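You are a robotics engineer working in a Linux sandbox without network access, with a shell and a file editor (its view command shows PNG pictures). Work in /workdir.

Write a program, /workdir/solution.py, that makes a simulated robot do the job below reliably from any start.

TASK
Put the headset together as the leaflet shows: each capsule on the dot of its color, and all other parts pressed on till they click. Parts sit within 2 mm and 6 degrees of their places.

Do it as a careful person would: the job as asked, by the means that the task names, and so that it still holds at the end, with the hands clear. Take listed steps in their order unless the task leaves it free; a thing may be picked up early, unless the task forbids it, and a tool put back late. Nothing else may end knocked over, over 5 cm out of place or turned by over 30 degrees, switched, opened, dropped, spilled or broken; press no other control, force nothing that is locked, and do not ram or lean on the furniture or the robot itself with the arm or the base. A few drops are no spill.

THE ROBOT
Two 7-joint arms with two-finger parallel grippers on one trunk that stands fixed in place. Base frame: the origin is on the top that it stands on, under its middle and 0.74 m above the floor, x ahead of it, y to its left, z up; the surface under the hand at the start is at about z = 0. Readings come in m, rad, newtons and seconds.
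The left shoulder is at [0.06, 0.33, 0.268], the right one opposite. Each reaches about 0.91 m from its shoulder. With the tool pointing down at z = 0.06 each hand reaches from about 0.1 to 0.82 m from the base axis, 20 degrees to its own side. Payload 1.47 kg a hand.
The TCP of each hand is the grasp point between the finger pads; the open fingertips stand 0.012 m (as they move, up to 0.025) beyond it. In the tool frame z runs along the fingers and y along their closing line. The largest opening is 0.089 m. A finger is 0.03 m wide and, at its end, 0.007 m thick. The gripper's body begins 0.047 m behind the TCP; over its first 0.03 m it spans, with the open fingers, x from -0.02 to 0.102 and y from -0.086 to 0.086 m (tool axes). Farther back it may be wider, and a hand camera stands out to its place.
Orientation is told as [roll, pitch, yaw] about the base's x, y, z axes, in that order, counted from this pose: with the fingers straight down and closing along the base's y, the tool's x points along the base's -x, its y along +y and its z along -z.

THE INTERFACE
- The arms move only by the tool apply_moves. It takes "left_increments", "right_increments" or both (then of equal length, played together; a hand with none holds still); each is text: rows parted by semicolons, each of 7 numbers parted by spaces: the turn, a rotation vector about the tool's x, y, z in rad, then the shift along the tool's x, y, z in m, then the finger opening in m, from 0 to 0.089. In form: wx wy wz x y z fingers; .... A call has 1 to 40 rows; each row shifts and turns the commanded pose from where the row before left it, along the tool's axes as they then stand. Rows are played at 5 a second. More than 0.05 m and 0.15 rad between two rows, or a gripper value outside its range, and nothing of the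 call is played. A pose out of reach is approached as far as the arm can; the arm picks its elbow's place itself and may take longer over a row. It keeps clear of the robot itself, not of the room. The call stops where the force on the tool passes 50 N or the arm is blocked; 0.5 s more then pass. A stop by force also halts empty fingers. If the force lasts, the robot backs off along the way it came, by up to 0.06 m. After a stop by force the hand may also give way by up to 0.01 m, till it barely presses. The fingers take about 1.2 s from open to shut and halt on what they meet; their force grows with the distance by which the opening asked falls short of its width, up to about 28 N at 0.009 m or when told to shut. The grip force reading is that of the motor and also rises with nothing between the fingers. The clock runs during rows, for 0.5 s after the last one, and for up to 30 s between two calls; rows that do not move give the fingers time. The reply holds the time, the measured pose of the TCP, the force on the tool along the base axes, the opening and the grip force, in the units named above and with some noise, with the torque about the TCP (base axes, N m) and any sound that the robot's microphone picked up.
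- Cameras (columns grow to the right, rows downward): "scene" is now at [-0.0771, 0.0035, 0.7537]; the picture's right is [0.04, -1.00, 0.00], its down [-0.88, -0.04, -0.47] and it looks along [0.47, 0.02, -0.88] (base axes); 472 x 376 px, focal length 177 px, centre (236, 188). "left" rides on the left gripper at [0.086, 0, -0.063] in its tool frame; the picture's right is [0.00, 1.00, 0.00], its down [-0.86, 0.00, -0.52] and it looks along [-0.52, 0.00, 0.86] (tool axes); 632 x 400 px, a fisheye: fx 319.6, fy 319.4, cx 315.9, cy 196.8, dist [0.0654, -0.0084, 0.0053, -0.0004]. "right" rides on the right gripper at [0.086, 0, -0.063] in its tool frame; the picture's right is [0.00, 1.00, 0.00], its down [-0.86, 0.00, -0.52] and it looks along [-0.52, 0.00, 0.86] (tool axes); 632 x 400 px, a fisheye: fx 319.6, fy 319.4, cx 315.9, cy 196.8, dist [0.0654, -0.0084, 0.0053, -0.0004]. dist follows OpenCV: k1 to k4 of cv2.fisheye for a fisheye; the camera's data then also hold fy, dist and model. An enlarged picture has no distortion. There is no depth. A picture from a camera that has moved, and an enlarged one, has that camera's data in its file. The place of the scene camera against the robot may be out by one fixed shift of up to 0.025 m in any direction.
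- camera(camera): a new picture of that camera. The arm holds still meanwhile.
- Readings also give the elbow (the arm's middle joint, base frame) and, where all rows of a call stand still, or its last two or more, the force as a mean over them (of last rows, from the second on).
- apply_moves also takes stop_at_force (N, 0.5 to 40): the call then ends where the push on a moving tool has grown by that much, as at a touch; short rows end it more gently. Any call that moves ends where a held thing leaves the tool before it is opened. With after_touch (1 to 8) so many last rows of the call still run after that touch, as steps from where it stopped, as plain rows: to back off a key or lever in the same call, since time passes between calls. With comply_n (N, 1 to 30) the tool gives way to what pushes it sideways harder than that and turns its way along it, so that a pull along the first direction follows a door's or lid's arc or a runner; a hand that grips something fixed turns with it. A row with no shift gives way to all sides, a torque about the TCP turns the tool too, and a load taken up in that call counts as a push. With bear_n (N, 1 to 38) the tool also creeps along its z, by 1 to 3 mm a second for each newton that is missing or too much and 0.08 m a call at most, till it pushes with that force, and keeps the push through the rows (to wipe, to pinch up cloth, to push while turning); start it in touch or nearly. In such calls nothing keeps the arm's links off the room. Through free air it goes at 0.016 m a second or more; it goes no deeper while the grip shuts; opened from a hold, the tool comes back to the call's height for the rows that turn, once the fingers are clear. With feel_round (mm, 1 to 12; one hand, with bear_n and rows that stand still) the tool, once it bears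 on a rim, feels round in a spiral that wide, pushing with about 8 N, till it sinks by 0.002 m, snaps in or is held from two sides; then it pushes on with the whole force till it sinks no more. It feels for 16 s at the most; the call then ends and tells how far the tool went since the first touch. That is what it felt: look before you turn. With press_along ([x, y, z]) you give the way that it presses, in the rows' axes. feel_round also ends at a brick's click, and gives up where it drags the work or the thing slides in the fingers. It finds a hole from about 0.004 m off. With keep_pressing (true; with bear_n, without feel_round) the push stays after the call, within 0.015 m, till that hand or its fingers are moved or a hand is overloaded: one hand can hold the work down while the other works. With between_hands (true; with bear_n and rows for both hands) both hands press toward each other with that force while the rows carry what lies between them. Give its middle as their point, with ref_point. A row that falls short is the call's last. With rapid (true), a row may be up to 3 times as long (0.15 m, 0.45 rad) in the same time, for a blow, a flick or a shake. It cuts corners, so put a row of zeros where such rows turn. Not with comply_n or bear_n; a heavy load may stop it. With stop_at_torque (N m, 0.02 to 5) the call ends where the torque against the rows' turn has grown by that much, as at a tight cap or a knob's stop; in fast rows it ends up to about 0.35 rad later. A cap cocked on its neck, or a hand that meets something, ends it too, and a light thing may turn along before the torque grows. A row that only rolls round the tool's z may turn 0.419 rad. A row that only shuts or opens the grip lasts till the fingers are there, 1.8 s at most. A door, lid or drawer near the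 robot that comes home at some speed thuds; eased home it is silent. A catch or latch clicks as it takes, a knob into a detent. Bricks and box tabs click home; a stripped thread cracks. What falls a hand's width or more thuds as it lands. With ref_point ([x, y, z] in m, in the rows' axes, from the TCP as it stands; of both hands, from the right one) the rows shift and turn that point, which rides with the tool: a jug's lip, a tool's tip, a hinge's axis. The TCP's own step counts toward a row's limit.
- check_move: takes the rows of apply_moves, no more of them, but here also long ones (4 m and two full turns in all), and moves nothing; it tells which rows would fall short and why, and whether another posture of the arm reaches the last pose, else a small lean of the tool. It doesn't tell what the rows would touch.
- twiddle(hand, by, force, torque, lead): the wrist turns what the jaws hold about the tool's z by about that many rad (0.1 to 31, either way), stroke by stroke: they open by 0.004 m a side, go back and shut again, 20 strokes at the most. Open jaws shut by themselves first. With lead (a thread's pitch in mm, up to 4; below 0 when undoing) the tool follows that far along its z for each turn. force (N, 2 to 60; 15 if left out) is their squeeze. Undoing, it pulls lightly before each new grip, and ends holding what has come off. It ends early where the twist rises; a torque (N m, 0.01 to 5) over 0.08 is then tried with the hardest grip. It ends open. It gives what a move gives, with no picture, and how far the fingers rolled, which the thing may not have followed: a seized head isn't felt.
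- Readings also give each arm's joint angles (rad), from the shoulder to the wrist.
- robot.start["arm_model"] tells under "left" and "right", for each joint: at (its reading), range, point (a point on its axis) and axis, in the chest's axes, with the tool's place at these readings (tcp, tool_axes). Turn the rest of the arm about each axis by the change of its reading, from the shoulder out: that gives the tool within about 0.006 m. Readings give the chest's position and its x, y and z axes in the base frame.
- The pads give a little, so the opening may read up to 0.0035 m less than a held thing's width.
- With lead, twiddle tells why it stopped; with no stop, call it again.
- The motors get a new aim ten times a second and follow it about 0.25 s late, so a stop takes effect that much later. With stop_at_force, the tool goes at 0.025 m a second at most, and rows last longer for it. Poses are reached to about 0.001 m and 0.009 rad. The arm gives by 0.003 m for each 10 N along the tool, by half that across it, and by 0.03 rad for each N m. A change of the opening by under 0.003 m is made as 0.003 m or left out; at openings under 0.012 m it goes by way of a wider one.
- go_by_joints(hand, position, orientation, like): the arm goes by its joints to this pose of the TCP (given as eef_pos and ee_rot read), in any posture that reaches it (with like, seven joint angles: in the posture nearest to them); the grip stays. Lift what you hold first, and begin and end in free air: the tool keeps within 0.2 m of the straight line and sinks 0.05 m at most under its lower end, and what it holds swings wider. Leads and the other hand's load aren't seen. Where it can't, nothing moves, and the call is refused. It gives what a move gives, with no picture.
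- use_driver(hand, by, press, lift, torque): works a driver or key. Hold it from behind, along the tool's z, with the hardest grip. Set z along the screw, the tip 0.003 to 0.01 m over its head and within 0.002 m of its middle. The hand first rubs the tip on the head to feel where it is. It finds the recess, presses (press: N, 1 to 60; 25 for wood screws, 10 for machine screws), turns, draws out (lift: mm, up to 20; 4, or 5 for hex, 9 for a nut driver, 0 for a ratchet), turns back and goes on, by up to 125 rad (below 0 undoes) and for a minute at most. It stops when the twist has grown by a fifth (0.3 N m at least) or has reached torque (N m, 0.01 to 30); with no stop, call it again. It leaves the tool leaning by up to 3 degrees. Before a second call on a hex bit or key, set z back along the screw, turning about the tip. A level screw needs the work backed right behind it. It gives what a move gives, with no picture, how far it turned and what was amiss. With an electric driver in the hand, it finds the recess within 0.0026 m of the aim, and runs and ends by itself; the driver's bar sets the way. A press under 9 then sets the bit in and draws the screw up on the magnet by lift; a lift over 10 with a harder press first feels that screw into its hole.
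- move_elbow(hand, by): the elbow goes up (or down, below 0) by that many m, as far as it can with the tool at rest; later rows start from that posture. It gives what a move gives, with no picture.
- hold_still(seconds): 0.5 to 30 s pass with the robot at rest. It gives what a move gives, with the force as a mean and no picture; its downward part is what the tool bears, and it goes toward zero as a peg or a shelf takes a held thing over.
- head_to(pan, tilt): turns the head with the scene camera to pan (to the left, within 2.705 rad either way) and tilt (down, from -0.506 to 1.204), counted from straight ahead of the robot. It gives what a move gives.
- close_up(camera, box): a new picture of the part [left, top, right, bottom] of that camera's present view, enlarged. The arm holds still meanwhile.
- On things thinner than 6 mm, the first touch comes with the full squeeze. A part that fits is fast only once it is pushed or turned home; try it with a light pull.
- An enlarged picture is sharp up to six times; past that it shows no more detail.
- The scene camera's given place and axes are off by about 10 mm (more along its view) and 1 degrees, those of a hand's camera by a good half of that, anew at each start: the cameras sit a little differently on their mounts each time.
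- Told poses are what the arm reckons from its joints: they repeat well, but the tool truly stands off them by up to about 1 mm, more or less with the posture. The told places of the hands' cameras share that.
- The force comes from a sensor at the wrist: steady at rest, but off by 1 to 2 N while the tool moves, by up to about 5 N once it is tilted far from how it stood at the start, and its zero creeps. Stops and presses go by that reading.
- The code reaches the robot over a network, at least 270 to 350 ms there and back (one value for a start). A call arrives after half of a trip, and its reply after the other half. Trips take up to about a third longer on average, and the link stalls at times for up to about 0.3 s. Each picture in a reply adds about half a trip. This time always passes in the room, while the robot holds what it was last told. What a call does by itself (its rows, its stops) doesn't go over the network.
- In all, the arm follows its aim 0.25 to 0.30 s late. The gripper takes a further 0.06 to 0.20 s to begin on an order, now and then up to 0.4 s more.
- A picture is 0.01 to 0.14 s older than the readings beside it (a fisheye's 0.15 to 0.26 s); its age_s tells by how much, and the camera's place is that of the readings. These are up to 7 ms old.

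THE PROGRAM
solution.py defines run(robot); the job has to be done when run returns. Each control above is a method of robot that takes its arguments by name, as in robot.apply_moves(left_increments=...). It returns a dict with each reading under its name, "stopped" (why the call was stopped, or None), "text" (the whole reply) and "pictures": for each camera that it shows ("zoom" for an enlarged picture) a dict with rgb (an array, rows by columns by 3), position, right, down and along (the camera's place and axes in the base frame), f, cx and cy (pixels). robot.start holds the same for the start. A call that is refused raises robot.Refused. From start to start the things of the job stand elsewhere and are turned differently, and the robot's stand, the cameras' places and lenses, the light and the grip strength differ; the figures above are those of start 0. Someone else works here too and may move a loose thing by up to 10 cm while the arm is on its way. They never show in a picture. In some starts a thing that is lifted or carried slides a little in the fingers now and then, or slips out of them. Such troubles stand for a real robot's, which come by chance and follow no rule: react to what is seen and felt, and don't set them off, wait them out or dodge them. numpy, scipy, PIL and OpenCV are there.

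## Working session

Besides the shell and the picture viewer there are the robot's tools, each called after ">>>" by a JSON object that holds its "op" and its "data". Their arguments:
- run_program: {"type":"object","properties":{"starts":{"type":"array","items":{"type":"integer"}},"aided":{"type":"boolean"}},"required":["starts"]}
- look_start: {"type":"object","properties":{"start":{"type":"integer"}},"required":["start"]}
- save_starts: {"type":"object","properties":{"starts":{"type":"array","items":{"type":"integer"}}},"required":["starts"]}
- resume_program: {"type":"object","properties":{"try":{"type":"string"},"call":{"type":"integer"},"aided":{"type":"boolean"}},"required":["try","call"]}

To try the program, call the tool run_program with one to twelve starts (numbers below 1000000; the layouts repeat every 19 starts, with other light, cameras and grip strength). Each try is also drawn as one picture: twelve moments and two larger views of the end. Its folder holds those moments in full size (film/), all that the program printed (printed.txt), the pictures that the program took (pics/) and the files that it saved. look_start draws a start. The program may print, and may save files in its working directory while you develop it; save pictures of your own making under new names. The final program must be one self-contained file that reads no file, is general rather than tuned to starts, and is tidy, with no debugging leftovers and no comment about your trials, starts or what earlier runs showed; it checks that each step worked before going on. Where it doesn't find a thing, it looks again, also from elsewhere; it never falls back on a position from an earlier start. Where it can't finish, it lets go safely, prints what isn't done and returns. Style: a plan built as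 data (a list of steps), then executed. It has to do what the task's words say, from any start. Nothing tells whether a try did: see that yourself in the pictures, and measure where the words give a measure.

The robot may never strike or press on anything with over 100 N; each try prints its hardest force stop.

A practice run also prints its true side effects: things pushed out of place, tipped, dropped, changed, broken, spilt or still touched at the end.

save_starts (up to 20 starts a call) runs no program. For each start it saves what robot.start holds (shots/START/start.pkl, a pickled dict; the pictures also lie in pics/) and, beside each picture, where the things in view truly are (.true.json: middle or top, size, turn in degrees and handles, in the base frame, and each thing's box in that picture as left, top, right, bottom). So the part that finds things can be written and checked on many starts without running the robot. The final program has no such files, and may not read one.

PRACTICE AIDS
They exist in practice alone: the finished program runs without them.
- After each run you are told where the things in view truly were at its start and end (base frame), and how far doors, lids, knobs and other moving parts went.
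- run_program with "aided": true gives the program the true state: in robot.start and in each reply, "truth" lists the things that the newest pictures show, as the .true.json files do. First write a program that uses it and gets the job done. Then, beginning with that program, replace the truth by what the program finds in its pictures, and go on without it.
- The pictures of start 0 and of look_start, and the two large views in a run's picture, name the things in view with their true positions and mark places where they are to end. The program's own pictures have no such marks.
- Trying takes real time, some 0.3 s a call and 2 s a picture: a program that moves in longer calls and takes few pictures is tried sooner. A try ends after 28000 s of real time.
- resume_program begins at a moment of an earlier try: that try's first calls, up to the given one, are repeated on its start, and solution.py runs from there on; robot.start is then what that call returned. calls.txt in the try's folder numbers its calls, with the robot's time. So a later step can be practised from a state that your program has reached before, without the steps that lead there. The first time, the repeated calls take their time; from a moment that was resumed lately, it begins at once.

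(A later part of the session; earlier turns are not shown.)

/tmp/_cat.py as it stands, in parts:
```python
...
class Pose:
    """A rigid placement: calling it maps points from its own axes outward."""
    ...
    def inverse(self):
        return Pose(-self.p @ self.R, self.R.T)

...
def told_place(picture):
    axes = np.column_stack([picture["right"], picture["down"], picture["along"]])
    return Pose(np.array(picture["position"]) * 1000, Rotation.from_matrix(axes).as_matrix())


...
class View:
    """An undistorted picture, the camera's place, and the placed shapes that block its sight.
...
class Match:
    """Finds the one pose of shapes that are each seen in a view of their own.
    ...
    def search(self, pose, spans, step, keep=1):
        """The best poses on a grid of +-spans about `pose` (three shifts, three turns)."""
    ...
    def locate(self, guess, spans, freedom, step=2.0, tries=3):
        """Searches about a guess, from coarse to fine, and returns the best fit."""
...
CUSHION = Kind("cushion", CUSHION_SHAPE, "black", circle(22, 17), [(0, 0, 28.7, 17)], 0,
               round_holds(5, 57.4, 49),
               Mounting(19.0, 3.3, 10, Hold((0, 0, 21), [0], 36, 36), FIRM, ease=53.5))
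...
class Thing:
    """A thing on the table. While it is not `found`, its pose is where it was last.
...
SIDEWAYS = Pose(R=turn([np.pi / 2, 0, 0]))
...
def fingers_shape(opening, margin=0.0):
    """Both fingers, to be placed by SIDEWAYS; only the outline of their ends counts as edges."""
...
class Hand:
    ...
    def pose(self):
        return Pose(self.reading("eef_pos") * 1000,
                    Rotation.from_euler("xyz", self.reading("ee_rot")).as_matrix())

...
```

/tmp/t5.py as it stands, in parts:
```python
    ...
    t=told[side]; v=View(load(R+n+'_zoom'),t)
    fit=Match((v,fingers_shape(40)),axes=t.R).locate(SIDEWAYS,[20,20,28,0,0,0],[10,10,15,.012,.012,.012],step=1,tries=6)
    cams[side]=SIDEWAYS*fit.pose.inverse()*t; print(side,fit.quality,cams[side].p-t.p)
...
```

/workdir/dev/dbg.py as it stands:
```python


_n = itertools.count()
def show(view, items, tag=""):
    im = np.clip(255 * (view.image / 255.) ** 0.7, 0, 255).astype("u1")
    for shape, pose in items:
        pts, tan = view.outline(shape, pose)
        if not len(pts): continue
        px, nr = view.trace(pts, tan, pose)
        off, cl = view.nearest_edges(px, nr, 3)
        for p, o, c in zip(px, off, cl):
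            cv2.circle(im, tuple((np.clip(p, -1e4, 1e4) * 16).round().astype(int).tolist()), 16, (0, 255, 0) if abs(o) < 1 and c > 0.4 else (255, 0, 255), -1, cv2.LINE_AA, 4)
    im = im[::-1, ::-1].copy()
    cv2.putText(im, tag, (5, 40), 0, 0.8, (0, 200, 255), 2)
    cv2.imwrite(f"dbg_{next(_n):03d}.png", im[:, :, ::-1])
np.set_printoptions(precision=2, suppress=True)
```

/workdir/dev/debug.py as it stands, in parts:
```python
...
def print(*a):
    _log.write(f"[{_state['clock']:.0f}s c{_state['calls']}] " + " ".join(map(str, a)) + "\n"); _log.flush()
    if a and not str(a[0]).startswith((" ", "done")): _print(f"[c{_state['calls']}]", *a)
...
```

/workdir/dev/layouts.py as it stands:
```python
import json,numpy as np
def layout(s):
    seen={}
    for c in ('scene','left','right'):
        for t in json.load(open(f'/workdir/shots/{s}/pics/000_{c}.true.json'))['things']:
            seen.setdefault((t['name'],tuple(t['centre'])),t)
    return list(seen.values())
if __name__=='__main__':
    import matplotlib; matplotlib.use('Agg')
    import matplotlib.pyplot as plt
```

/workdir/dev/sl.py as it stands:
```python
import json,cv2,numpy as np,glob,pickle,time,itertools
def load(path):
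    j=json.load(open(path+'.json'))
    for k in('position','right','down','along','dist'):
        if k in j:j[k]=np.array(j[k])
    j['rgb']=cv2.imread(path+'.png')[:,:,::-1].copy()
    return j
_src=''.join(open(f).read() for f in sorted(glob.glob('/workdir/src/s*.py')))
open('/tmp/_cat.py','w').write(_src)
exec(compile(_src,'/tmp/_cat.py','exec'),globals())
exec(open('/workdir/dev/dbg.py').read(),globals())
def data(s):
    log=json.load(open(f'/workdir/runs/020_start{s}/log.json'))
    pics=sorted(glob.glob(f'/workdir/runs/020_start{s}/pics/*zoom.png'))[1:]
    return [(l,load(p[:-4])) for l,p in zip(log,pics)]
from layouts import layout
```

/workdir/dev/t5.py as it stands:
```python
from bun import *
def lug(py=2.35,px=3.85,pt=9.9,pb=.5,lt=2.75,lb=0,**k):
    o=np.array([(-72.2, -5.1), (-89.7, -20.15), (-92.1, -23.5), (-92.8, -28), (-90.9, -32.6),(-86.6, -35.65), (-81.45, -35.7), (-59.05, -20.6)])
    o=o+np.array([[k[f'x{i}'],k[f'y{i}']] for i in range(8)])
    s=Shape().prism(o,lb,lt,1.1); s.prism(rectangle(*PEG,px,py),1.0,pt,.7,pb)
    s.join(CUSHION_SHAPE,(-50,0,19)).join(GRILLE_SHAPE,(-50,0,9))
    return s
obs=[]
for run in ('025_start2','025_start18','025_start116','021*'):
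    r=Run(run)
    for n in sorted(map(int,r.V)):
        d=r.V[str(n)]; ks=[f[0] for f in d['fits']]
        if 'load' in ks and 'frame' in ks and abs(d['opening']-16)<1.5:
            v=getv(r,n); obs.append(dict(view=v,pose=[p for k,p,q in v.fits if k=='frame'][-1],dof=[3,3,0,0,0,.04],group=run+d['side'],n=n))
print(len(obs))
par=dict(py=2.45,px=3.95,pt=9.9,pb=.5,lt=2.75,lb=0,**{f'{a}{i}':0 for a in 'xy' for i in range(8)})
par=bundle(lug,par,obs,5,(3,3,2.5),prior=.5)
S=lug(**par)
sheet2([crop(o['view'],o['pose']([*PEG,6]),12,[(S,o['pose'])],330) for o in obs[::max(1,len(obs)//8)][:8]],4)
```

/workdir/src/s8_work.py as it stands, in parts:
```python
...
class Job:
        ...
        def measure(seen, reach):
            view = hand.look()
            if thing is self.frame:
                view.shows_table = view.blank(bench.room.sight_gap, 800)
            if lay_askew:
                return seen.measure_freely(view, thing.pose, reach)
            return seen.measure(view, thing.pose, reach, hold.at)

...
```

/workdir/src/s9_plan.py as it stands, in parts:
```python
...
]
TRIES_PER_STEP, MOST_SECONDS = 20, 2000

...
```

```bash
cd /workdir/runs; grep -E "camera|walls" 049_start304/log.txt; grep -n -A22 "pick cushion" 049_start304/log.txt | cut -c1-170 | tail -48; echo; grep -n -B3 -A45 "pick boom" 049_start303/log.txt | cut -c1-260 | head -130
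```

```text
[3s c3]    camera left [-91.2  -4.8  59.2]
[7s c6]    camera right [-85.2   1.5  61.7]
[7s c6]   walls [(89, 690.0), (-1, 770.0)]
150-[312s c197]    picture 23 left [311.4  77.8  92.7] y2.37 open 50.3
151-[312s c197]     load q0.73/161 shift [ 0.2 -0.3 -0. ] tilt 0.00
152-[312s c197]     fit frame r12/250 q0.69/439 [334.1  10.3  -0. ] y-1.55 moved 2.8
153-[312s c197]     fit frame r1/34.7 q0.80/269 [334.   10.1  -0. ] y-1.55 moved 0.1
154-[318s c199]    sink 5 N -> False at 0.2 [333.2  59.7  61.7] clicks 1 F[-0.6 -0.3  0.4]
155-[320s c200]    lined up [ 0.1 -0.1 -0.3]
156-[321s c201]    fingers 53.5 -> 55.3 6.9 N
157-[323s c202]    sink 4 N -> False at 0.4 [333.4  59.3  48.7] clicks 1 F[-1.1 -0.4  0.1]
158-[323s c203]    picture 24 left [333.4  59.3  48.7] y2.38 open 55.3
159-[323s c203]    height 0.5 (by hand 1.2)
160-[327s c205]  press cushion onto the blue dot
161-[332s c209]   approach left cost 0.0 [333.   60.2  64.3] y2.38 twist 0.0 reach 384
--
169:[344s c215]  pick cushion [ 158.  -239.8   -0. ] y-0.00
170-[351s c218]   approach right cost 1.6 [ 160.6 -237.1   26.9] y-2.36 t0.52 twist 0.0 reach 271
171-[353s c220]    picture 26 right [ 158.  -236.7   72. ] y-2.36 t0.52 open 71.2
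172-[353s c220]     fit cushion r12/250 q0.40/176 [ 160. -242.   -0.] y-0.00 moved 3.0
173-[358s c222]    sink 5 N -> False at 0.1 [ 164.4 -239.    27. ] clicks 1 F[ 0.2 -0.3 -0.1]
174-[360s c223]    fingers 49 -> 50.8 4.0 N
175-[361s c224]    fingers 49 -> 50.8 4.3 N
176-[361s c225]    picture 27 right [ 164.4 -238.9   27.4] y-2.35 t0.52 open 50.8
177-[361s c225]     fit cushion r4/250 q0.37/116 [ 160.7 -242.6   -0. ] y-2.36 moved 0.9
178-[364s c226]  put down cushion near [ 238.  -159.8    0. ] y-0.00
179-[374s c233]   approach right cost 1.6 [ 241.7 -156.1   27.4] y-2.35 t0.52 twist 0.0 reach 385
180-[379s c234]    sink 4 N -> True at 0.8 [ 241.6 -156.5   27.2] clicks 1 F[ 0.2 -0.2  0.3]
181:[382s c236]  pick cushion [ 238.  -159.8    0. ] y-2.36
182-[386s c239]   approach right cost 0.0 [ 238.  -159.8   26.6] y-2.36 twist 0.0 reach 246
183-[388s c241]    picture 28 right [ 238.2 -159.3   72.2] y-2.35 open 71.6
184-[388s c241]     fit cushion r12/250 q0.51/167 [ 238.5 -160.1   -0. ] y-2.36 moved 0.6
185-[393s c243]    sink 5 N -> False at -0.6 [ 238.7 -159.9   26. ] clicks 1 F[ 0.  -0.3  0. ]
186-[396s c244]    fingers 49 -> 50.3 7.5 N
187-[397s c245]     ! 1 (right hand): the held thing left the tool | heard None
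188-[398s c246]     ! 1 (right hand): the held thing left the tool | heard None
189-[400s c247]     ! 1 (right hand): the held thing left the tool | heard None
190-[400s c247]    fingers 49 -> 50.8 7.3 N
191-[400s c248]    picture 29 right [ 238.7 -160.    27. ] y-2.36 open 50.8
192-[400s c248]     fit cushion r4/250 q0.40/158 [ 238.  -160.4   -0. ] y-2.36 moved 0.6
193-[402s c249]  place cushion onto the red dot
194-[407s c253]   approach right cost 0.4 [335.9 -39.4  46. ] y-2.34 twist -0.0 reach 401
195-[407s c254]    picture 30 right [314.8 -61.   90.9] y-2.33 open 50.0
196-[407s c254]     load q0.40/156 shift [ 0.3  0.4 -0. ] tilt 0.00
197-[407s c254]     fit frame r12/250 q0.62/278 [335.6   8.9  -0. ] y-1.55 moved 1.9
198-[407s c254]     fit frame r1/34.7 q0.67/262 [335.6   8.9  -0. ] y-1.55 moved 0.0
199-[413s c256]    sink 5 N -> False at -0.1 [337.3 -40.9  59.9] clicks 1 F[-0.1 -0.3  0.1]
200-[414s c257]    lined up [ 0.   0.4 -0.3]
201-[416s c258]    fingers 53.5 -> 54.4 1.2 N
202-[418s c259]    sink 4 N -> True at 5.1 [337.2 -39.5  51.9] clicks 1 F[-0.1  0.   0.6]
203-[419s c260]    sink 4 N -> True at 5.1 [337.5 -39.3  51.9] clicks 1 F[-0.1 -0.2  0.3]

258-[556s c323]    sink 24 N -> True at 17.8 [ 178.9 -114.6   60.1] clicks 1 F[ 0.7 -0.5  1.7]
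259-[559s c324] done: cushion onto the red dot
260-[559s c324]  shift boom from [101.5 178.9   0. ] y-1.29
261:[559s c324]  pick boom [101.5 178.9   0. ] y-1.29
262-[577s c334]     elbow right [-112.  -351.   510.1] [ 0.1 -0.8  0.1  2.4  0.1  1.5  0.6] 
263-[580s c336]     elbow right [ -96.  -404.1  510.8] [ 0.5 -0.8  0.1  2.4  0.1  1.5  0.7] 
264-[583s c338]     elbow right [ -66.1 -452.1  507.9] [ 0.8 -0.8  0.2  2.4  0.1  1.5  0.9] 
265-[588s c341]    NOT THERE right [106.7 180.3 237.6] y-2.86 t0.52 for [107.  180.5  75.2] y-2.87 t0.52 F[-0.7  1.3 -1.9] j[0.9 0.4 0.4 1.6 0.3 1.5 1. ] ['right hand out of reach, approached as far as the arm can: row 1 (row 1: the arm would meet the other ar
266-[588s c341] setback at boom onto the peg: the right hand did not get through
267-[588s c341]  shift boom from [101.5 178.9   0. ] y-1.29
268:[588s c341]  pick boom [101.5 178.9   0. ] y-1.29
269-[588s c342]    cannot follow right [107.  180.5  30.2] y-2.87 t0.52 4 right hand would fall short: row 3, 4, 5 (row 3: the arm would meet the other arm; short by 0.08 m and 0.0 rad; another posture of the arm reaches the last pose)
270-[588s c343]    cannot follow right [107.  180.5  30.2] y-2.87 t0.52 5 right hand would fall short: row 6, 7, 8 (row 6: the arm would meet the other arm; short by 0.08 m and 0.0 rad; another posture of the arm reaches the last pose)
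271-[588s c344]    cannot follow right [107.  180.5  30.2] y-2.87 t0.52 5 right hand would fall short: row 6, 7, 8 (row 6: the arm would meet the other arm; short by 0.08 m and 0.0 rad; another posture of the arm reaches the last pose)
272-[588s c345]    cannot follow right [107.  180.5  30.2] y-2.87 t0.52 5 right hand would fall short: row 8, 9, 10 (row 8: the arm would meet the other arm; short by 0.081 m and 0.0 rad; another posture of the arm reaches the last pose)
273-[588s c346]    cannot follow right [107.  180.5  30.2] y-2.87 t0.52 4 right hand would fall short: row 3, 4, 5 (row 3: the arm would meet the other arm; short by 0.08 m and 0.0 rad; another posture of the arm reaches the last pose)
274-[588s c347]    cannot follow right [107.  180.5  30.2] y-2.87 t0.52 5 right hand would fall short: row 6, 7, 8 (row 6: the arm would meet the other arm; short by 0.08 m and 0.0 rad; another posture of the arm reaches the last pose)
275-[588s c348]    cannot follow right [107.  180.5  30.2] y-2.87 t0.52 5 right hand would fall short: row 6, 7, 8 (row 6: the arm would meet the other arm; short by 0.08 m and 0.0 rad; another posture of the arm reaches the last pose)
276-[588s c349]    cannot follow right [107.  180.5  30.2] y-2.87 t0.52 5 right hand would fall short: row 8, 9, 10 (row 8: the arm would meet the other arm; short by 0.081 m and 0.0 rad; another posture of the arm reaches the last pose)
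277-[588s c350]    cannot follow right [107.  180.5  30.2] y-2.87 t0.52 4 right hand would fall short: row 3, 4, 5 (row 3: the arm would meet the other arm; short by 0.08 m and 0.0 rad; another posture of the arm reaches the last pose)
278-[588s c351]    cannot follow right [107.  180.5  30.2] y-2.87 t0.52 5 right hand would fall short: row 6, 7, 8 (row 6: the arm would meet the other arm; short by 0.08 m and 0.0 rad; another posture of the arm reaches the last pose)
279-[588s c352]    cannot follow right [107.  180.5  30.2] y-2.87 t0.52 5 right hand would fall short: row 6, 7, 8 (row 6: the arm would meet the other arm; short by 0.08 m and 0.0 rad; another posture of the arm reaches the last pose)
280-[588s c353]    cannot follow right [107.  180.5  30.2] y-2.87 t0.52 5 right hand would fall short: row 8, 9, 10 (row 8: the arm would meet the other arm; short by 0.081 m and 0.0 rad; another posture of the arm reaches the last pose)
281-[588s c354]    cannot follow right [107.  180.5  30.2] y-2.87 t0.52 4 right hand would fall short: row 3, 4, 5 (row 3: the arm would meet the other arm; short by 0.08 m and 0.0 rad; another posture of the arm reaches the last pose)
282-[588s c355]    cannot follow right [107.  180.5  30.2] y-2.87 t0.52 5 right hand would fall short: row 6, 7, 8 (row 6: the arm would meet the other arm; short by 0.08 m and 0.0 rad; another posture of the arm reaches the last pose)
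283-[588s c356]    cannot follow right [107.  180.5  30.2] y-2.87 t0.52 5 right hand would fall short: row 6, 7, 8 (row 6: the arm would meet the other arm; short by 0.08 m and 0.0 rad; another posture of the arm reaches the last pose)
284-[588s c357]    cannot follow right [107.  180.5  30.2] y-2.87 t0.52 5 right hand would fall short: row 8, 9, 10 (row 8: the arm would meet the other arm; short by 0.081 m and 0.0 rad; another posture of the arm reaches the last pose)
285-[588s c358]    cannot follow right [107.  180.5  30.2] y-2.87 t0.52 4 right hand would fall short: row 3, 4, 5 (row 3: the arm would meet the other arm; short by 0.08 m and 0.0 rad; another posture of the arm reaches the last pose)
286-[588s c359]    cannot follow right [107.  180.5  30.2] y-2.87 t0.52 5 right hand would fall short: row 6, 7, 8 (row 6: the arm would meet the other arm; short by 0.08 m and 0.0 rad; another posture of the arm reaches the last pose)
287-[588s c360]    cannot follow right [107.  180.5  30.2] y-2.87 t0.52 5 right hand would fall short: row 6, 7, 8 (row 6: the arm would meet the other arm; short by 0.08 m and 0.0 rad; another posture of the arm reaches the last pose)
288-[588s c361]    cannot follow right [107.  180.5  30.2] y-2.87 t0.52 5 right hand would fall short: row 8, 9, 10 (row 8: the arm would meet the other arm; short by 0.081 m and 0.0 rad; another posture of the arm reaches the last pose)
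289-[588s c361] setback at boom onto the peg: no hand gets there
290-[588s c361]  shift boom from [101.5 178.9   0. ] y-1.29
291:[588s c361]  pick boom [101.5 178.9   0. ] y-1.29
292-[588s c362]    cannot follow right [ 44.8 108.8  27.4] y-2.03 5 right hand would fall short: row 5, 6, 7 (row 5: the arm would meet the other arm; short by 0.049 m and 0.0 rad; another posture of the arm reaches the last pose)
293-[588s c363]    cannot follow right [ 44.8 108.8  27.4] y-2.03 5 right hand would fall short: row 5, 6, 7 (row 5: the arm would meet the other arm; short by 0.049 m and 0.0 rad; another posture of the arm reaches the last pose)
294-[588s c364]    cannot follow right [ 44.8 108.8  27.4] y-2.03 5 right hand would fall short: row 5, 6, 7 (row 5: the arm would meet the other arm; short by 0.049 m and 0.0 rad; another posture of the arm reaches the last pose)
295-[588s c365]    cannot follow right [ 44.8 108.8  27.4] y-2.03 5 right hand would fall short: row 5, 6, 7 (row 5: the arm would meet the other arm; short by 0.049 m and 0.0 rad; another posture of the arm reaches the last pose)
296-[588s c366]    cannot follow right [ 44.8 108.8  27.4] y-2.03 5 right hand would fall short: row 5, 6, 7 (row 5: the arm would meet the other arm; short by 0.049 m and 0.0 rad; another posture of the arm reaches the last pose)
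297-[588s c366] setback at boom onto the peg: no hand gets there
298-[588s c366]  shift boom from [101.5 178.9   0. ] y-1.29
299:[588s c366]  pick boom [101.5 178.9   0. ] y-1.29
300-[588s c366]    no path left [460.4 329.2 330.5] y3.14 -> [ 44.8 108.8  72.4] y-2.03
301-[588s c366]    no path left [460.4 329.2 330.5] y3.14 -> [ 44.8 108.8  72.4] y-2.03
302-[588s c366]    no path left [460.4 329.2 330.5] y3.14 -> [ 44.8 108.8  72.4] y-2.03
303-[588s c366]    no path left [460.4 329.2 330.5] y3.14 -> [ 44.8 108.8  72.4] y-2.03
304-[588s c366]    no path left [460.4 329.2 330.5] y3.14 -> [ 44.8 108.8  72.4] y-2.03
305-[588s c366] setback at boom onto the peg: no hand gets there
306-[588s c366]  shift boom from [101.5 178.9   0. ] y-1.29
307:[588s c366]  pick boom [101.5 178.9   0. ] y-1.29
308-[588s c366]    no path left [460.4 329.2 330.5] y3.14 -> [ 96.  177.4  75.2] y0.28 t0.52
309-[588s c366]    no path left [460.4 329.2 330.5] y3.14 -> [ 96.  177.4  75.2] y0.28 t0.52
310-[588s c366]    no path left [460.4 329.2 330.5] y3.14 -> [ 96.  177.4  75.2] y0.28 t0.52
311-[588s c366]    no path left [460.4 329.2 330.5] y3.14 -> [ 96.  177.4  75.2] y0.28 t0.52
312-[588s c366]    no path left [460.4 329.2 330.5] y3.14 -> [ 96.  177.4  75.2] y0.28 t0.52
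313-[588s c366] setback at boom onto the peg: no hand gets there
314-[588s c366]  shift boom from [101.5 178.9   0. ] y-1.29
315:[588s c366]  pick boom [101.5 178.9   0. ] y-1.29
316-[618s c370]     elbow right [ -65.9 -320.9  538.1] [-0.1 -0.6 -0.1  2.3 -0.1  1.5  0.1] 
317-[631s c378]   approach left cost 16.2 [107.  180.5  30.2] y-2.87 t0.52 twist 1.5 reach 209
318-[632s c380]    picture 41 left [106.5 182.   75.1] y-2.86 t0.52 open 29.6
319-[632s c380]     fit boom r12/250 q0.68/401 [101.4 176.3  -0. ] y-1.29 moved 2.7
320-[638s c382]    sink 5 N -> False at 0.4 [107.7 177.4  30.6] clicks 1 F[ 0.  -0.6  0.1]
321-[640s c383]    fingers 0 -> 16.0 28.0 N
322-[641s c384]    fingers 0 -> 16.0 28.5 N
323-[641s c385]    picture 42 left [107.6 177.4  30.5] y-2.87 t0.52 open 16.0
324-[641s c385]     fit boom r4/250 q0.55/235 [101.4 175.2   0. ] y-1.31 moved 1.1
325-[644s c386]  put down boom near [181.5  98.9   0. ] y-2.87
326-[650s c389]   approach left cost 1.6 [183.8  92.8  30.5] y1.86 t0.52 twist -0.2 reach 401
327-[655s c390]     ! 19 (left hand): the force on the tool changed by as much as was asked | heard None
328-[655s c390]    sink 4 N -> True at 0.9 [183.7  92.2  30.4] clicks 1 F[-0.7  0.1  0.4]
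329:[658s c392]  pick boom [181.5  98.9   0. ] y-2.87
330-[662s c395]   approach left cost 1.7 [176.9 115.3  27.4] y1.85 twist -0.2 reach 244
331-[664s c397]    picture 43 left [177.1 114.9  72.6] y1.85 open 29.2
332-[664s c397]     fit boom r12/250 q0.58/298 [182.2  97.7  -0. ] y-2.86 moved 1.4
333-[669s c399]    sink 5 N -> False at -0.1 [177.4 114.8  27.3] clicks 1 F[-0.3 -0.2  0.3]
334-[671s c400]    fingers 0 -> 16.0 27.9 N
335-[672s c401]    fingers 0 -> 16.0 27.7 N
336-[672s c402]    picture 44 left [177.4 114.8  27.3] y1.85 open 16.0
337-[672s c402]     fit boom r4/250 q0.60/210 [182.4  97.7  -0. ] y-2.87 moved 0.2
338-[675s c403]  place boom onto the peg
339-[680s c406]   approach left cost 1.3 [311.8 -65.9  30.1] y1.60 twist -0.5 reach 469
340-[680s c407]    picture 45 left [312.  -35.6  74.9] y1.59 open 16.0
341-[680s c407]     load q0.65/207 shift [ 0.6  0.  -0. ] tilt 0.00
342-[680s c407]     fit frame r12/250 q0.54/195 [ 228.8 -114.6   -0. ] y-3.12 moved 1.9
343-[680s c407]     fit frame r1/15.5 q0.66/152 [ 228.8 -114.6   -0. ] y-3.12 moved 0.0
344-[686s c409]    sink 5 N -> False at 0.2 [311.9 -69.1  44.3] clicks 1 F[-0.2 -0.4  0.4]
345-[687s c410]    lined up [-0.6  0.2 -0. ]
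346-[689s c411]    sink 4 N -> False at 0.7 [311.7 -68.6  31.6] clicks 1 F[-0.8  0.2  2.3]
347-[691s c412]    fingers 21.8 -> 22.5 0.0 N
348-[693s c413]  press boom onto the peg
349-[698s c417]   approach left cost 1.3 [312.  -77.6  44.2] y1.59 twist -0.5 reach 479
350-[699s c419]    picture 46 left [312.2 -47.8  88.9] y1.59 open 0.0
351-[699s c419]     fit boom r4/32 q0.61/142 [311.7 -84.4   3.8] y-3.12 moved 1.3
352-[705s c421]    sink 5 N -> False at -1.1 [312.4 -77.1  43.1] clicks 1 F[-0.5 -0.3  0.5]
353-[708s c422]     ! 12 (left hand): the force on the tool changed by as much as was asked | heard snap
354-[708s c422]    sink 24 N -> True at 18.5 [314.9 -80.5  40.7] clicks 2 F[-0.5 -0.3  0.6]
355-[710s c423] done: boom onto the peg
356-[710s c423]  pick foam [ 349.5 -475.3   -0. ] y0.00
357-[715s c426]   approach right cost 0.0 [ 349.5 -475.3   29.3] y2.62 twist -0.1 reach 324
358-[716s c427]    fingers 34.9 -> 35.9 0.1 N
359-[716s c428]    picture 47 right [ 349.5 -476.1   73.8] y2.62 open 35.9
360-[716s c428]     fit foam r12/250 q0.70/98 [ 348.2 -477.8   -0. ] y0.00 moved 2.7
361-[722s c430]    sink 5 N -> False at 0.4 [ 348.4 -477.7   29.7] clicks 3 F[-0.3  0.1 -0.2]
362-[723s c431]    fingers 16 -> 17.2 2.1 N
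363-[724s c432]    fingers 16 -> 17.2 1.8 N
364-[724s c433]    picture 48 right [ 348.4 -477.8   29.9] y2.62 open 17.2
365-[724s c433]     fit foam r4/250 q0.61/68 [ 348.4 -477.8   -0. ] y2.62 moved 0.1
366-[727s c434]  place foam onto the pin
367-[744s c442]   approach right cost 0.2 [258.6 -13.   42.7] y-2.07 twist 0.1 reach 375
368-[744s c443]    picture 49 right [243.9 -39.2  87.6] y-2.07 open 17.2
369-[744s c443]     load q0.51/68 shift [ 1.1 -0.1 -0. ] tilt 0.01
370-[744s c443]     fit frame r12/250 q0.43/564 [ 230.8 -116.8   -0. ] y-3.12 moved 3.4
371-[744s c443]     fit frame r1/16.5 q0.57/204 [ 230.8 -117.    -0. ] y-3.12 moved 0.1
372-[749s c445]    sink 5 N -> False at 0.1 [262.5 -14.5  63.8] clicks 3 F[-0.2  0.  -0.4]
373-[752s c447]    lined up [-0.3 -0.4  0.2]
374-[757s c449]    sink 4 N -> False at -0.4 [261.3 -15.3  43.1] clicks 3 F[-0.3 -0.2 -0.2]
```

```bash
cd /workdir/runs; grep -n -E "frame|setback" 049_start303/log.txt | head -30 | cut -c1-170
```

```text
8:[18s c10]     fit frame r1/90 q0.75/191 [ 225.7 -274.    -0. ] y3.14 moved 0.9
9:[18s c10]     found frame q0.66/1594 [ 224.9 -274.8   -0. ] y-3.14
16:[31s c15]     fit frame r1/90 q0.72/211 [ 225.7 -279.1   -0. ] y-3.14 moved 0.0
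17:[31s c15]     kept frame q0.66/1536 [ 225.5 -279.1   -0. ] y-3.14
28:[56s c28]     fit frame r1/90 q0.23/220 [ 225.7 -275.5   -0. ] y3.14 moved 0.3
29:[56s c28]     lost frame
30:[56s c28]     fit frame r1/90 q0.22/220 [ 225.7 -275.5   -0. ] y3.14 moved 0.3
31:[56s c28]     fit frame r1/90 q0.22/220 [ 225.7 -275.5   -0. ] y3.14 moved 0.3
32:[56s c28]     fit frame r1/90 q0.23/220 [ 225.8 -275.5   -0. ] y3.14 moved 0.3
33:[56s c28]     fit frame r1/90 q0.23/220 [ 225.7 -275.6   -0. ] y3.14 moved 0.3
36:[56s c28]   missing: ['frame', 'grille', 'cushion', 'boom']
40:[74s c37]   missing: ['frame', 'grille', 'cushion', 'boom']
44:[89s c45]   missing: ['frame', 'grille', 'cushion', 'boom']
54:[114s c59]   missing: ['frame', 'grille']
62:[124s c64]   missing: ['frame']
69:[152s c80]   missing: ['frame']
73:[166s c88]   missing: ['frame']
76:[176s c93]     fit frame r1/90 q0.76/244 [ 227.5 -275.5   -0. ] y-3.14 moved 0.2
77:[176s c93]     found frame q0.69/1615 [ 227.2 -275.7   -0. ] y-3.14
82:[176s c93]  shift frame from [ 227.2 -275.7   -0. ] y-3.14
83:[176s c93]  pick frame [ 227.2 -275.7   -0. ] y-3.14
87:[191s c99]     fit frame r12/250 q0.62/547 [ 225.6 -276.9    0. ] y-3.14 moved 2.1
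92:[199s c104]     fit frame r4/250 q0.44/279 [ 225.7 -277.6    0. ] y-3.14 moved 0.7
93:[202s c105]  put down frame near [ 227.2 -115.7    0. ] y-3.14
96:[220s c113] done: lay out frame
110:[243s c131]     fit frame r12/250 q0.61/1461 [ 225.7 -115.    -0. ] y-3.13 moved 1.8
111:[243s c131]     fit frame r1/20.0 q0.56/356 [ 225.7 -114.9   -0. ] y-3.13 moved 0.1
134:[288s c161]     fit frame r12/250 q0.60/1045 [ 225.2 -114.8   -0. ] y-3.13 moved 0.5
135:[288s c161]     fit frame r1/20.0 q0.62/360 [ 225.2 -114.8   -0. ] y-3.13 moved 0.0
158:[333s c191]     fit frame r12/250 q0.59/1127 [ 225.7 -115.3   -0. ] y-3.13 moved 0.7
```

```bash
cd /workdir/dev; grep -E "picture [01] " ../runs/049_start304/log.txt; cat > /tmp/t7.py <<'E'
from sl import *
import pickle,re
R='/workdir/runs/049_start304/'
st=pickle.load(open('/workdir/shots/0/start.pkl','rb'))
class Rb: start=st
told=Hand(Rb,'right').camera
vs=json.load(open(R+'views.json')); fs=sorted(glob.glob(R+'pics/*_zoom.png'),key=lambda f:int(re.search(r'/(\d+)_zoom',f)[1]))
P=lambda x:Pose(x[0],np.array(x[1]))
rv=lambda a,b:(1000*Rotation.from_matrix(a.R.T@b.R).as_rotvec()).round(1)
t304=P(vs['1']['hand']).inverse()*told_place(load(fs[1][:-4])); print('told',told.p,t304.p,rv(told,t304))
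v1=P(vs['1']['hand']).inverse()*P(vs['1']['place']); print('run told',v1.p,rv(told,v1))
run=P(vs['26']['hand']).inverse()*P(vs['26']['place']); print('run cam',run.p,rv(told,run),vs['1']['opening'])
p26=load(fs[26][:-4]); h26=told_place(p26)*told.inverse(); print('hand',h26.p-P(vs['26']['hand']).p,rv(h26,P(vs['26']['hand'])))
th=Thing(CUSHION,Pose([160,-242,0]))
for pic in (fs[1][:-4],'/workdir/runs/047_start304/pics/007_zoom'):
  for t in (told,v1):
    v=View(load(pic),t)
    fit=Match((v,fingers_shape(vs['1']['opening'])),axes=t.R).locate(SIDEWAYS,[20,20,28,0,0,0],[10,10,15,.012,.012,.012],step=1,tries=6)
    cam=SIDEWAYS*fit.pose.inverse()*t
    print(round(fit.quality,2),cam.p,rv(told,cam),[round(th.measure(View(p26,h*cam,[]),Pose([160,-241,0]),12).quality,2) for h in (h26,P(vs['26']['hand']))])
print([round(th.measure(View(p26,h*run,[]),Pose([160,-241,0]),12).quality,2) for h in (h26,P(vs['26']['hand']))])
E
PYTHONPATH=.:$PYTHONPATH python /tmp/t7.py
```

```text
[3s c3]    picture 0 left [464.3 235.4 277.3] y0.00 open 39.9
[7s c6]    picture 1 right [ 413.9 -207.3  246.5] y-0.00 open 39.6
told [-86.6   0.3  64.2] [-86.1    0.33  64.6 ] [ 0.8  0.1 -0.8]
run told [-86.1    0.23  64.5 ] [ 0.8  0.1 -0.8]
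run cam [-85.15   1.47  61.68] [-2.1 -0.8 -6.1] 39.6
hand [-0.52 -0.27  0.68] [ 0.1  2.2 -1.4]
0.76 [-85.2    1.46  61.63] [-2.7 -0.7 -6.1] [0.52, 0.4]
0.77 [-85.15   1.47  61.68] [-2.1 -0.8 -6.1] [0.51, 0.4]
0.76 [-85.2    1.46  61.63] [-2.7 -0.7 -6.1] [0.51, 0.4]
0.76 [-85.15   1.47  61.69] [-2.  -0.7 -6.1] [0.51, 0.4]
[0.51, 0.4]
```

```bash
cd /workdir/dev; sed -e "s/^cams={}/told['right']=Pose([413.9,-207.3,246.5],turn([0,0,-0.002])).inverse()*told_place(load(R+'007_zoom'))\ncams={}/" -e 's/fingers_shape(40)/fingers_shape(39.6)/' /tmp/t5.py > /tmp/t8.py; PYTHONPATH=.:$PYTHONPATH python /tmp/t8.py | grep -v "^left" | cut -c1-100; cd ../runs; grep -h "examined" 04[0-6]_*/log.txt | sed -E 's/.*examined (.*) q([0-9.]+).*/\2/' | sort -n | tr '\n' ' '; echo; python - <<'E'
import glob,re
for f in sorted(glob.glob('04[0-6]_*/log.txt')):
    L=open(f).read().split('\n')
    for i,l in enumerate(L):
        if ']  examine ' in l:
            for j in range(i+1,min(i+60,len(L))):
                if 'examined' in L[j] or 'setback' in L[j]: break
                if 'guess' in L[j]: print(f[:12],l[-60:],'|',L[j][-90:]); break
E
```

```text
right 0.7639070232590592 [ 0.95  1.12 -2.91]
[523.3   19.72   0.  ] [(array([0.02, 1.  , 0.  ]), np.float64(690.0)), (array([ 1.  , -0.02,  0.  ]
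study True [ 162.68 -238.7     0.  ] 0.0
   0.5991487639944119 [ 160.61 -241.33    0.  ] 2.1073424255447017e-08 True True
   0.5943570296523956 [ 160.66 -241.32    0.  ] 0.0 True True
   0.5887067612935646 [ 160.63 -241.3     0.  ] 0.0 True True
   0.5885972737700789 [ 160.66 -241.31    0.  ] 1.4901161193847656e-08 True True
examine True [ 160.61 -241.33    0.  ] 2.1073424255447017e-08
study True [ 160.74 -237.63    0.  ] 0.0
   0.5396013251270181 [ 160.9 -241.3    0. ] 1.4901161193847656e-08 True True
   0.539580388312904 [ 160.87 -241.26    0.  ] 0.0 True True
   0.5350469594441178 [ 160.92 -241.25    0.  ] 0.0 True True
   0.5287324960702277 [ 160.86 -241.17    0.  ] 0.0 True True
examine False [ 160.74 -237.63    0.  ] 0.0
study True [ 168.16 -234.7     0.  ] 0.0
   0.5836800162369448 [ 160.56 -241.4     0.  ] 0.0 True True
   0.5831969632953056 [ 160.56 -241.48    0.  ] 0.0 True True
   0.5801327034867098 [ 160.58 -241.48    0.  ] 1.4901161193847656e-08 True True
   0.5779127036203651 [ 160.06 -241.24    0.  ] 0.0 True True
examine True [ 160.56 -241.4     0.  ] 0.0
0.46 0.47 0.53 0.53 0.54 0.57 0.57 0.59 0.60 0.61 0.62 0.63 0.64 0.64 0.65 0.66 0.66 0.66 0.67 0.67 0.69 0.69 0.70 0.70 0.70 0.70 0.71 0.71 0.71 0.71 0.71 0.72 0.72 0.72 0.72 0.73 0.73 0.73 0.73 0.73 0.73 0.73 0.74 0.74 0.74 0.74 0.74 0.74 0.75 0.75 0.75 0.75 0.75 0.76 0.76 0.76 0.76 0.76 0.76 0.77 0.77 0.77 0.77 0.77 0.78 0.78 0.78 0.78 0.78 0.78 0.78 0.78 0.78 0.79 0.79 0.79 0.79 0.79 0.79 0.80 0.80 0.80 0.80 0.80 0.80 0.80 0.80 0.80 0.81 0.81 0.81 0.81 0.81 0.81 0.81 0.81 0.82 0.82 0.82 0.82 0.82 0.82 0.82 0.82 0.82 0.82 0.82 0.83 0.83 0.83 0.83 0.83 0.84 0.84 0.84 0.84 0.84 0.84 0.85 0.86 0.86 0.86 0.87 0.88 0.88 0.89 0.90 
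040_start44/ [592s c341]  examine foam [228. 175.   0.] y-0.03 | [620s c351]       guess q0.36/196 [231.4 176.9   0. ] y0.00 low -0 True True True
040_start44/ [726s c386]  examine foam [190.3 176.3   0. ] y0.00 | [768s c413]       guess q0.33/196 [180.7 194.7   0. ] y-2.91 low -0 True True True
040_start44/ [877s c456]  examine foam [229.9 138.9   0. ] y-0.01 | [892s c467]       guess q0.30/196 [212.5 145.9   0. ] y1.98 low -0 True True True
040_start44/ [1005s c509]  examine foam [229.3  97.    0. ] y-0.00 | [1038s c531]       guess q0.33/267 [220.8  98.   10.4] y-2.72 t1.57 low -0 True True True
040_start44/ [1111s c563]  examine foam [271.   62.4   0. ] y0.26 | [1125s c574]       guess q0.36/196 [277.5  81.4   0. ] y2.02 low -0 True True True
040_start44/ [1214s c615]  examine foam [270.8  20.8   0. ] y-0.26 | [1228s c626]       guess q0.33/196 [281.5   4.6   0. ] y-0.00 low -0 True True False
040_start44/ [1238s c631]  examine foam [272.2  17.7   0. ] y1.52 | [1260s c641]       guess q0.32/196 [265.4   2.2   0. ] y-2.53 low -0 True True True
040_start44/ [1336s c675]  examine foam [265.  -31.7   0. ] y0.71 | [1360s c685]       guess q0.31/267 [265.3 -27.9  23.4] y-3.13 t3.14 low -0 True True True
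040_start44/ [1433s c720]  examine foam [256.  -76.1   0. ] y0.61 | [1458s c730]       guess q0.32/196 [245.4 -77.4   0. ] y-2.19 low -0 True True True
040_start44/ [1539s c762]  examine foam [ 221.9 -115.7    0. ] y1.38 | [1554s c773]       guess q0.32/196 [ 228.1 -130.9    0. ] y-2.05 low -0 True True True
040_start44/ [1564s c778]  examine foam [ 218.6 -109.9    0. ] y-0.00 | [1589s c788]       guess q0.33/196 [ 206.5 -118.3    0. ] y-1.98 low -0 True True True
040_start44/ [1601s c793]  examine foam [ 225.4 -117.     0. ] y0.01 | [1627s c803]       guess q0.31/196 [ 221.8 -130.6    0. ] y-0.00 low -0 True True True
040_start44/ [1638s c808]  examine foam [ 220.6 -107.9    0. ] y2.74 | [1664s c818]       guess q0.32/196 [ 209.2 -115.5    0. ] y-2.19 low -0 True True True
040_start44/ [1754s c855]  examine foam [ 142.2 -152.7    0. ] y1.05 | [1797s c882]       guess q0.31/196 [ 139.2 -166.7    0. ] y1.39 low -0 True True True
040_start44/ [1811s c887]  examine foam [ 143.9 -145.3    0. ] y1.73 | [1855s c907]       guess q0.34/196 [ 124.  -150.4    0. ] y-2.02 low -0 True True True
040_start44/ [1867s c912]  examine foam [ 139.6 -153.2    0. ] y1.23 | [1910s c933]       guess q0.32/196 [ 140.1 -166.4    0. ] y-2.76 low -0 True True True
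040_start44/ [2015s c978]  examine foam [ 183.1 -190.3    0. ] y-1.57 | 2029s c989]       guess q0.28/266 [ 169.1 -177.4   10.4] y-1.93 t1.57 low 0 True True True
040_start60/ [373s c203]  examine cushion [329.4 112.9   0. ] y2.84 | [389s c214]       guess q0.15/614 [344.1 193.8  17. ] y2.36 t3.14 low -0 True True False
040_start69/ [1205s c613]  examine foam [399.2 353.    0. ] y0.26 | [1218s c624]       guess q0.40/196 [398.4 355.5   0. ] y-0.00 low -0 True True True
040_start69/ [1349s c682]  examine foam [355.9 313.7   0. ] y-0.60 | [1362s c693]       guess q0.33/268 [356.1 315.6  23.4] y0.00 t3.14 low -0 True True True
040_start69/ [1536s c773]  examine foam [355.1 236.    0. ] y-0.26 | [1553s c785]       guess q0.37/196 [339.6 250.    0. ] y-0.52 low -0 True True True
040_start69/ [1573s c797]  examine foam [352.1 242.4   0. ] y1.73 | [1624s c820]       guess q0.34/268 [351.8 238.6  23.4] y-2.78 t3.14 low -0 True True True
040_start69/ [1641s c825]  examine foam [352.4 240.6   0. ] y0.94 | [1681s c844]       guess q0.32/267 [351.8 239.1  23.4] y-0.00 t3.14 low -0 True True True
040_start69/ [1695s c849]  examine foam [354.8 237.   23.4] y-1.60 t3.14 | [1720s c859]       guess q0.32/267 [351.8 237.5  23.4] y-3.14 t3.14 low -0 True True True
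040_start69/ [1879s c928]  examine foam [346.2 155.9   0. ] y-0.00 | [1897s c940]       guess q0.27/268 [343.1 158.1  23.4] y-0.00 t3.14 low -0 True True True
040_start69/ [1972s c973]  examine foam [342.9 117.6   0. ] y1.39 | [1988s c984]       guess q0.24/267 [335.9 123.   23.4] y1.57 t3.14 low -0 True True False
040_start69/ [1999s c989]  examine foam [341.8 119.8   0. ] y-0.00 | [2023s c999]       guess q0.32/196 [329.4 126.2   0. ] y-0.00 low -0 True True True
040_start69/ [2034s c1004]  examine foam [341.8 118.1   0. ] y0.00 | [2057s c1014]       guess q0.32/194 [336.2  96.2  10.4] y0.26 t1.57 low -0 True True True
040_start69/ [2069s c1019]  examine foam [343.7 122.    0. ] y1.43 | [2093s c1029]       guess q0.33/267 [341.6 116.9  23.4] y1.57 t3.14 low -0 True True True
040_start69/ [2106s c1034]  examine foam [342.5 116.6   0. ] y3.06 | [2130s c1044]       guess q0.30/268 [341.4 118.4  23.4] y0.01 t3.14 low -0 True True False
040_start69/ [2154s c1057]  examine foam [341.  119.1  23.4] y1.33 t3.14 | [2193s c1076]       guess q0.33/232 [343.5 120.8  10.4] y1.69 t1.57 low -0 True True True
040_start69/ [2204s c1081]  examine foam [342.5 117.5  23.4] y-1.58 t3.14 | [2248s c1100]       guess q0.30/268 [343.2 115.4  23.4] y0.00 t3.14 low -0 True True False
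040_start69/ [2382s c1157]  examine foam [221.   -3.7   0. ] y-1.13 | [2409s c1175]       guess q0.43/196 [257.6 -45.3   0. ] y-0.73 low -0 True True True
040_start69/ [2425s c1180]  examine foam [257. -44.   0.] y0.64 | [2452s c1190]       guess q0.28/196 [251.2 -54.4   0. ] y-0.99 low -0 True True True
040_start69/ [2466s c1195]  examine foam [258.1 -47.    0. ] y1.73 | [2491s c1205]       guess q0.31/268 [258.7 -44.8  23.4] y0.00 t3.14 low -0 True True True
040_start69/ [2507s c1210]  examine foam [258.5 -46.    0. ] y2.47 | [2535s c1220]       guess q0.31/268 [258.1 -44.8  23.4] y3.14 t3.14 low -0 True True False
040_start69/ [2549s c1225]  examine foam [256.3 -43.2  23.4] y1.11 t3.14 | [2576s c1235]       guess q0.29/268 [258.3 -44.4  23.4] y0.00 t3.14 low -0 True True True
040_start69/ [2591s c1240]  examine foam [259.3 -42.2  23.4] y0.01 t3.14 | [2619s c1251]       guess q0.32/268 [257.8 -44.   23.4] y1.57 t3.14 low -0 True True True
040_start69/ [2632s c1256]  examine foam [257.4 -42.5   0. ] y0.00 | [2659s c1266]       guess q0.33/196 [247.5 -55.8   0. ] y-1.00 low -0 True True True
040_start69/ [2672s c1271]  examine foam [273.7 -48.2  10.4] y3.03 t1.57 | [2698s c1282]       guess q0.36/267 [258.  -44.2  23.4] y3.14 t3.14 low -0 True True True
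040_start69/ [2712s c1287]  examine foam [245.7 -36.6  10.4] y-0.45 t1.57 | [2738s c1297]       guess q0.30/196 [254.5 -60.7   0. ] y-0.39 low -0 True True True
040_start69/ [2770s c1306]  examine foam [257.5 -44.4  23.4] y-1.59 t3.14 | [2795s c1316]       guess q0.31/268 [258.1 -44.9  23.4] y3.14 t3.14 low -0 True True False
040_start69/ [2808s c1321]  examine foam [259.4 -36.3   0. ] y-1.88 | [2838s c1332]       guess q0.34/268 [257.4 -43.8  23.4] y-0.00 t3.14 low -0 True True True
040_start69/ [2851s c1337]  examine foam [258.3 -52.6  10.4] y1.48 t1.57 | [2878s c1347]       guess q0.31/268 [258.3 -44.4  23.4] y-0.00 t3.14 low -0 True True True
040_start69/ [2918s c1360]  examine foam [259.9 -53.3   0. ] y1.74 | [2944s c1370]       guess q0.31/266 [258.3 -44.6  23.4] y0.00 t3.14 low -0 True True True
040_start69/ [2981s c1379]  examine foam [254.2 -54.4  10.4] y1.09 t1.57 | [3007s c1389]       guess q0.29/196 [252.3 -54.6   0. ] y1.39 low -0 True True True
040_start69/ [3133s c1435]  examine foam [298.2  -3.7   0. ] y0.00 | [3148s c1446]       guess q0.31/196 [291.6 -14.5   0. ] y0.00 low -0 True True True
040_start69/ [3251s c1485]  examine foam [296.5  36.9   0. ] y1.39 | [3265s c1496]       guess q0.31/196 [292.9  28.6   0. ] y-0.72 low -0 True True True
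040_start69/ [3609s c1642]  examine foam [358.3 195.8   0. ] y1.65 | [3628s c1653]       guess q0.44/196 [360.2 198.    0. ] y3.06 low -0 True True True
040_start69/ [3735s c1696]  examine foam [399.5 158.1   0. ] y-0.78 | [3761s c1711]       guess q0.31/196 [388.2 144.4   0. ] y-0.00 low -0 True True False
040_start69/ [3772s c1716]  examine foam [398.  153.9   0. ] y0.04 | [3818s c1735]       guess q0.32/196 [412.2 148.8   0. ] y-1.00 low -0 True True True
040_start69/ [4179s c1842]  examine foam [  56.7 -216.9    0. ] y-1.65 | 190s c1852]       guess q0.44/196 [  50.  -238.4   10.4] y1.30 t1.57 low -0 True True True
040_start75/ [977s c625]  examine foam [301.   -8.1   0. ] y-2.33 | [1003s c640]       guess q0.23/268 [276.4   9.4  23.4] y3.13 t3.14 low -0 True True False
040_start75/ [1148s c703]  examine foam [343.5  72.3   0. ] y0.26 | [1173s c718]       guess q0.33/268 [338.2 115.5  23.4] y-0.01 t3.14 low -0 True True False
040_start75/ [1258s c750]  examine foam [337.7  75.1   0. ] y-0.00 | [1274s c761]       guess q0.32/196 [335.9  56.2   0. ] y-2.46 low -0 True True True
040_start75/ [1368s c797]  examine foam [340.8  31.1   0. ] y0.86 | [1395s c812]       guess q0.32/268 [339.4  28.9  23.4] y-0.02 t3.14 low -0 True True True
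040_start75/ [1493s c848]  examine foam [379.2  68.4   0. ] y-0.00 | [1508s c859]       guess q0.35/196 [383.4  69.    0. ] y0.00 low -0 True True True
040_start75/ [1618s c899]  examine foam [341.9  66.2   0. ] y-2.18 | [1644s c914]       guess q0.31/231 [324.3  66.1  10.4] y-1.21 t1.57 low 0 True True True
040_start75/ [1732s c950]  examine foam [305.2 102.4   0. ] y1.12 | [1746s c961]       guess q0.32/194 [289.6  86.6  10.4] y-0.28 t1.57 low 0 True True True
040_start75/ [1827s c993]  examine foam [265.6 141.7   0. ] y0.00 | [1842s c1004]       guess q0.33/268 [264.  140.1  23.4] y-1.57 t3.14 low -0 True True True
040_start75/ [2342s c1224]  examine foam [406.  -28.3   0. ] y-0.26 | [2368s c1239]       guess q0.33/267 [408.1 -20.3  23.4] y0.93 t3.14 low -0 True True True
040_start75/ [2543s c1302]  examine foam [323.8 127.7   0. ] y0.68 | 2561s c1313]       guess q0.25/231 [333.  131.7  10.4] y-0.77 t1.57 low -0 True True False
040_start75/ [2577s c1318]  examine foam [358.9  88.9  23.4] y-0.01 t3.14 | [2623s c1336]       guess q0.32/196 [360.2 105.9   0. ] y-0.00 low -0 True True True
040_start75/ [2756s c1384]  examine foam [397.9  48.8   0. ] y-0.87 | [2782s c1399]       guess q0.37/196 [399.2  48.8   0. ] y0.01 low -0 True True True
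040_start75/ [2889s c1437]  examine foam [399.5  89.3   0. ] y-0.09 | [2929s c1464]       guess q0.29/267 [385.4  81.6  23.4] y3.14 t3.14 low -0 True True False
040_start75/ [3033s c1501]  examine foam [434.7  50.2   0. ] y2.52 | [3056s c1514]       guess q0.32/268 [437.9  61.6  23.4] y1.57 t3.14 low -0 True True True
042_start70/ 96s c287]  examine red capsule [ 241.5 -104.     0. ] y-2.49 | [610s c298]       guess q0.28/559 [209.  -98.2  14. ] y1.62 t1.57 low -0 True True False
042_start77/ [458s c249]  examine cushion [190.7 133.4   0. ] y1.77 | [471s c260]       guess q0.15/628 [175.6 133.6  17. ] y0.00 t3.14 low -0 True True False
046_start113 [616s c322]  examine cushion [ 372.  -140.7    0. ] y-2.87 | [631s c333]       guess q0.18/351 [ 346.  -144.8    0. ] y1.52 low 0 True True False
```

```bash
cd /workdir; sed -i 's/^TRIES_PER_STEP, MOST_SECONDS = 20, 2000$/TRIES_PER_STEP = 20\nMOST_SECONDS = 2000/' src/s9_plan.py; ./build.sh final; rm -rf /tmp/src_050; cp -r src /tmp/src_050; diff /tmp/final_047.py solution.py; awk 'length>110' solution.py; grep -n -E "open\(|development|truth" solution.py
```

```text
1910 solution.py
1408a1409
>             thing.mistaken.clear()
1517a1519,1521
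>     def clock(self):
>         return max(hand.reply["clock"] for hand in self.bench.hands)
> 
1651a1656,1658
>             view = hand.look()
>             if thing is self.frame:
>                 view.shows_table = view.blank(bench.room.sight_gap, 800)
1653,1654c1660,1661
<                 return seen.measure_freely(hand.look(), thing.pose, reach)
<             return seen.measure(hand.look(), thing.pose, reach, hold.at)
---
>                 return seen.measure_freely(view, thing.pose, reach)
>             return seen.measure(view, thing.pose, reach, hold.at)
1658c1665
<         if fit.quality < (0.35 if lay_askew else 0.45):
---
>         if fit.quality < 0.35:
1884a1892
> MOST_SECONDS = 2000
1889c1897
<     while job.left_to_do() and tries[job.left_to_do()[0]] < TRIES_PER_STEP:
---
>     while job.left_to_do() and tries[job.left_to_do()[0]] < TRIES_PER_STEP and job.clock() < MOST_SECONDS:
```

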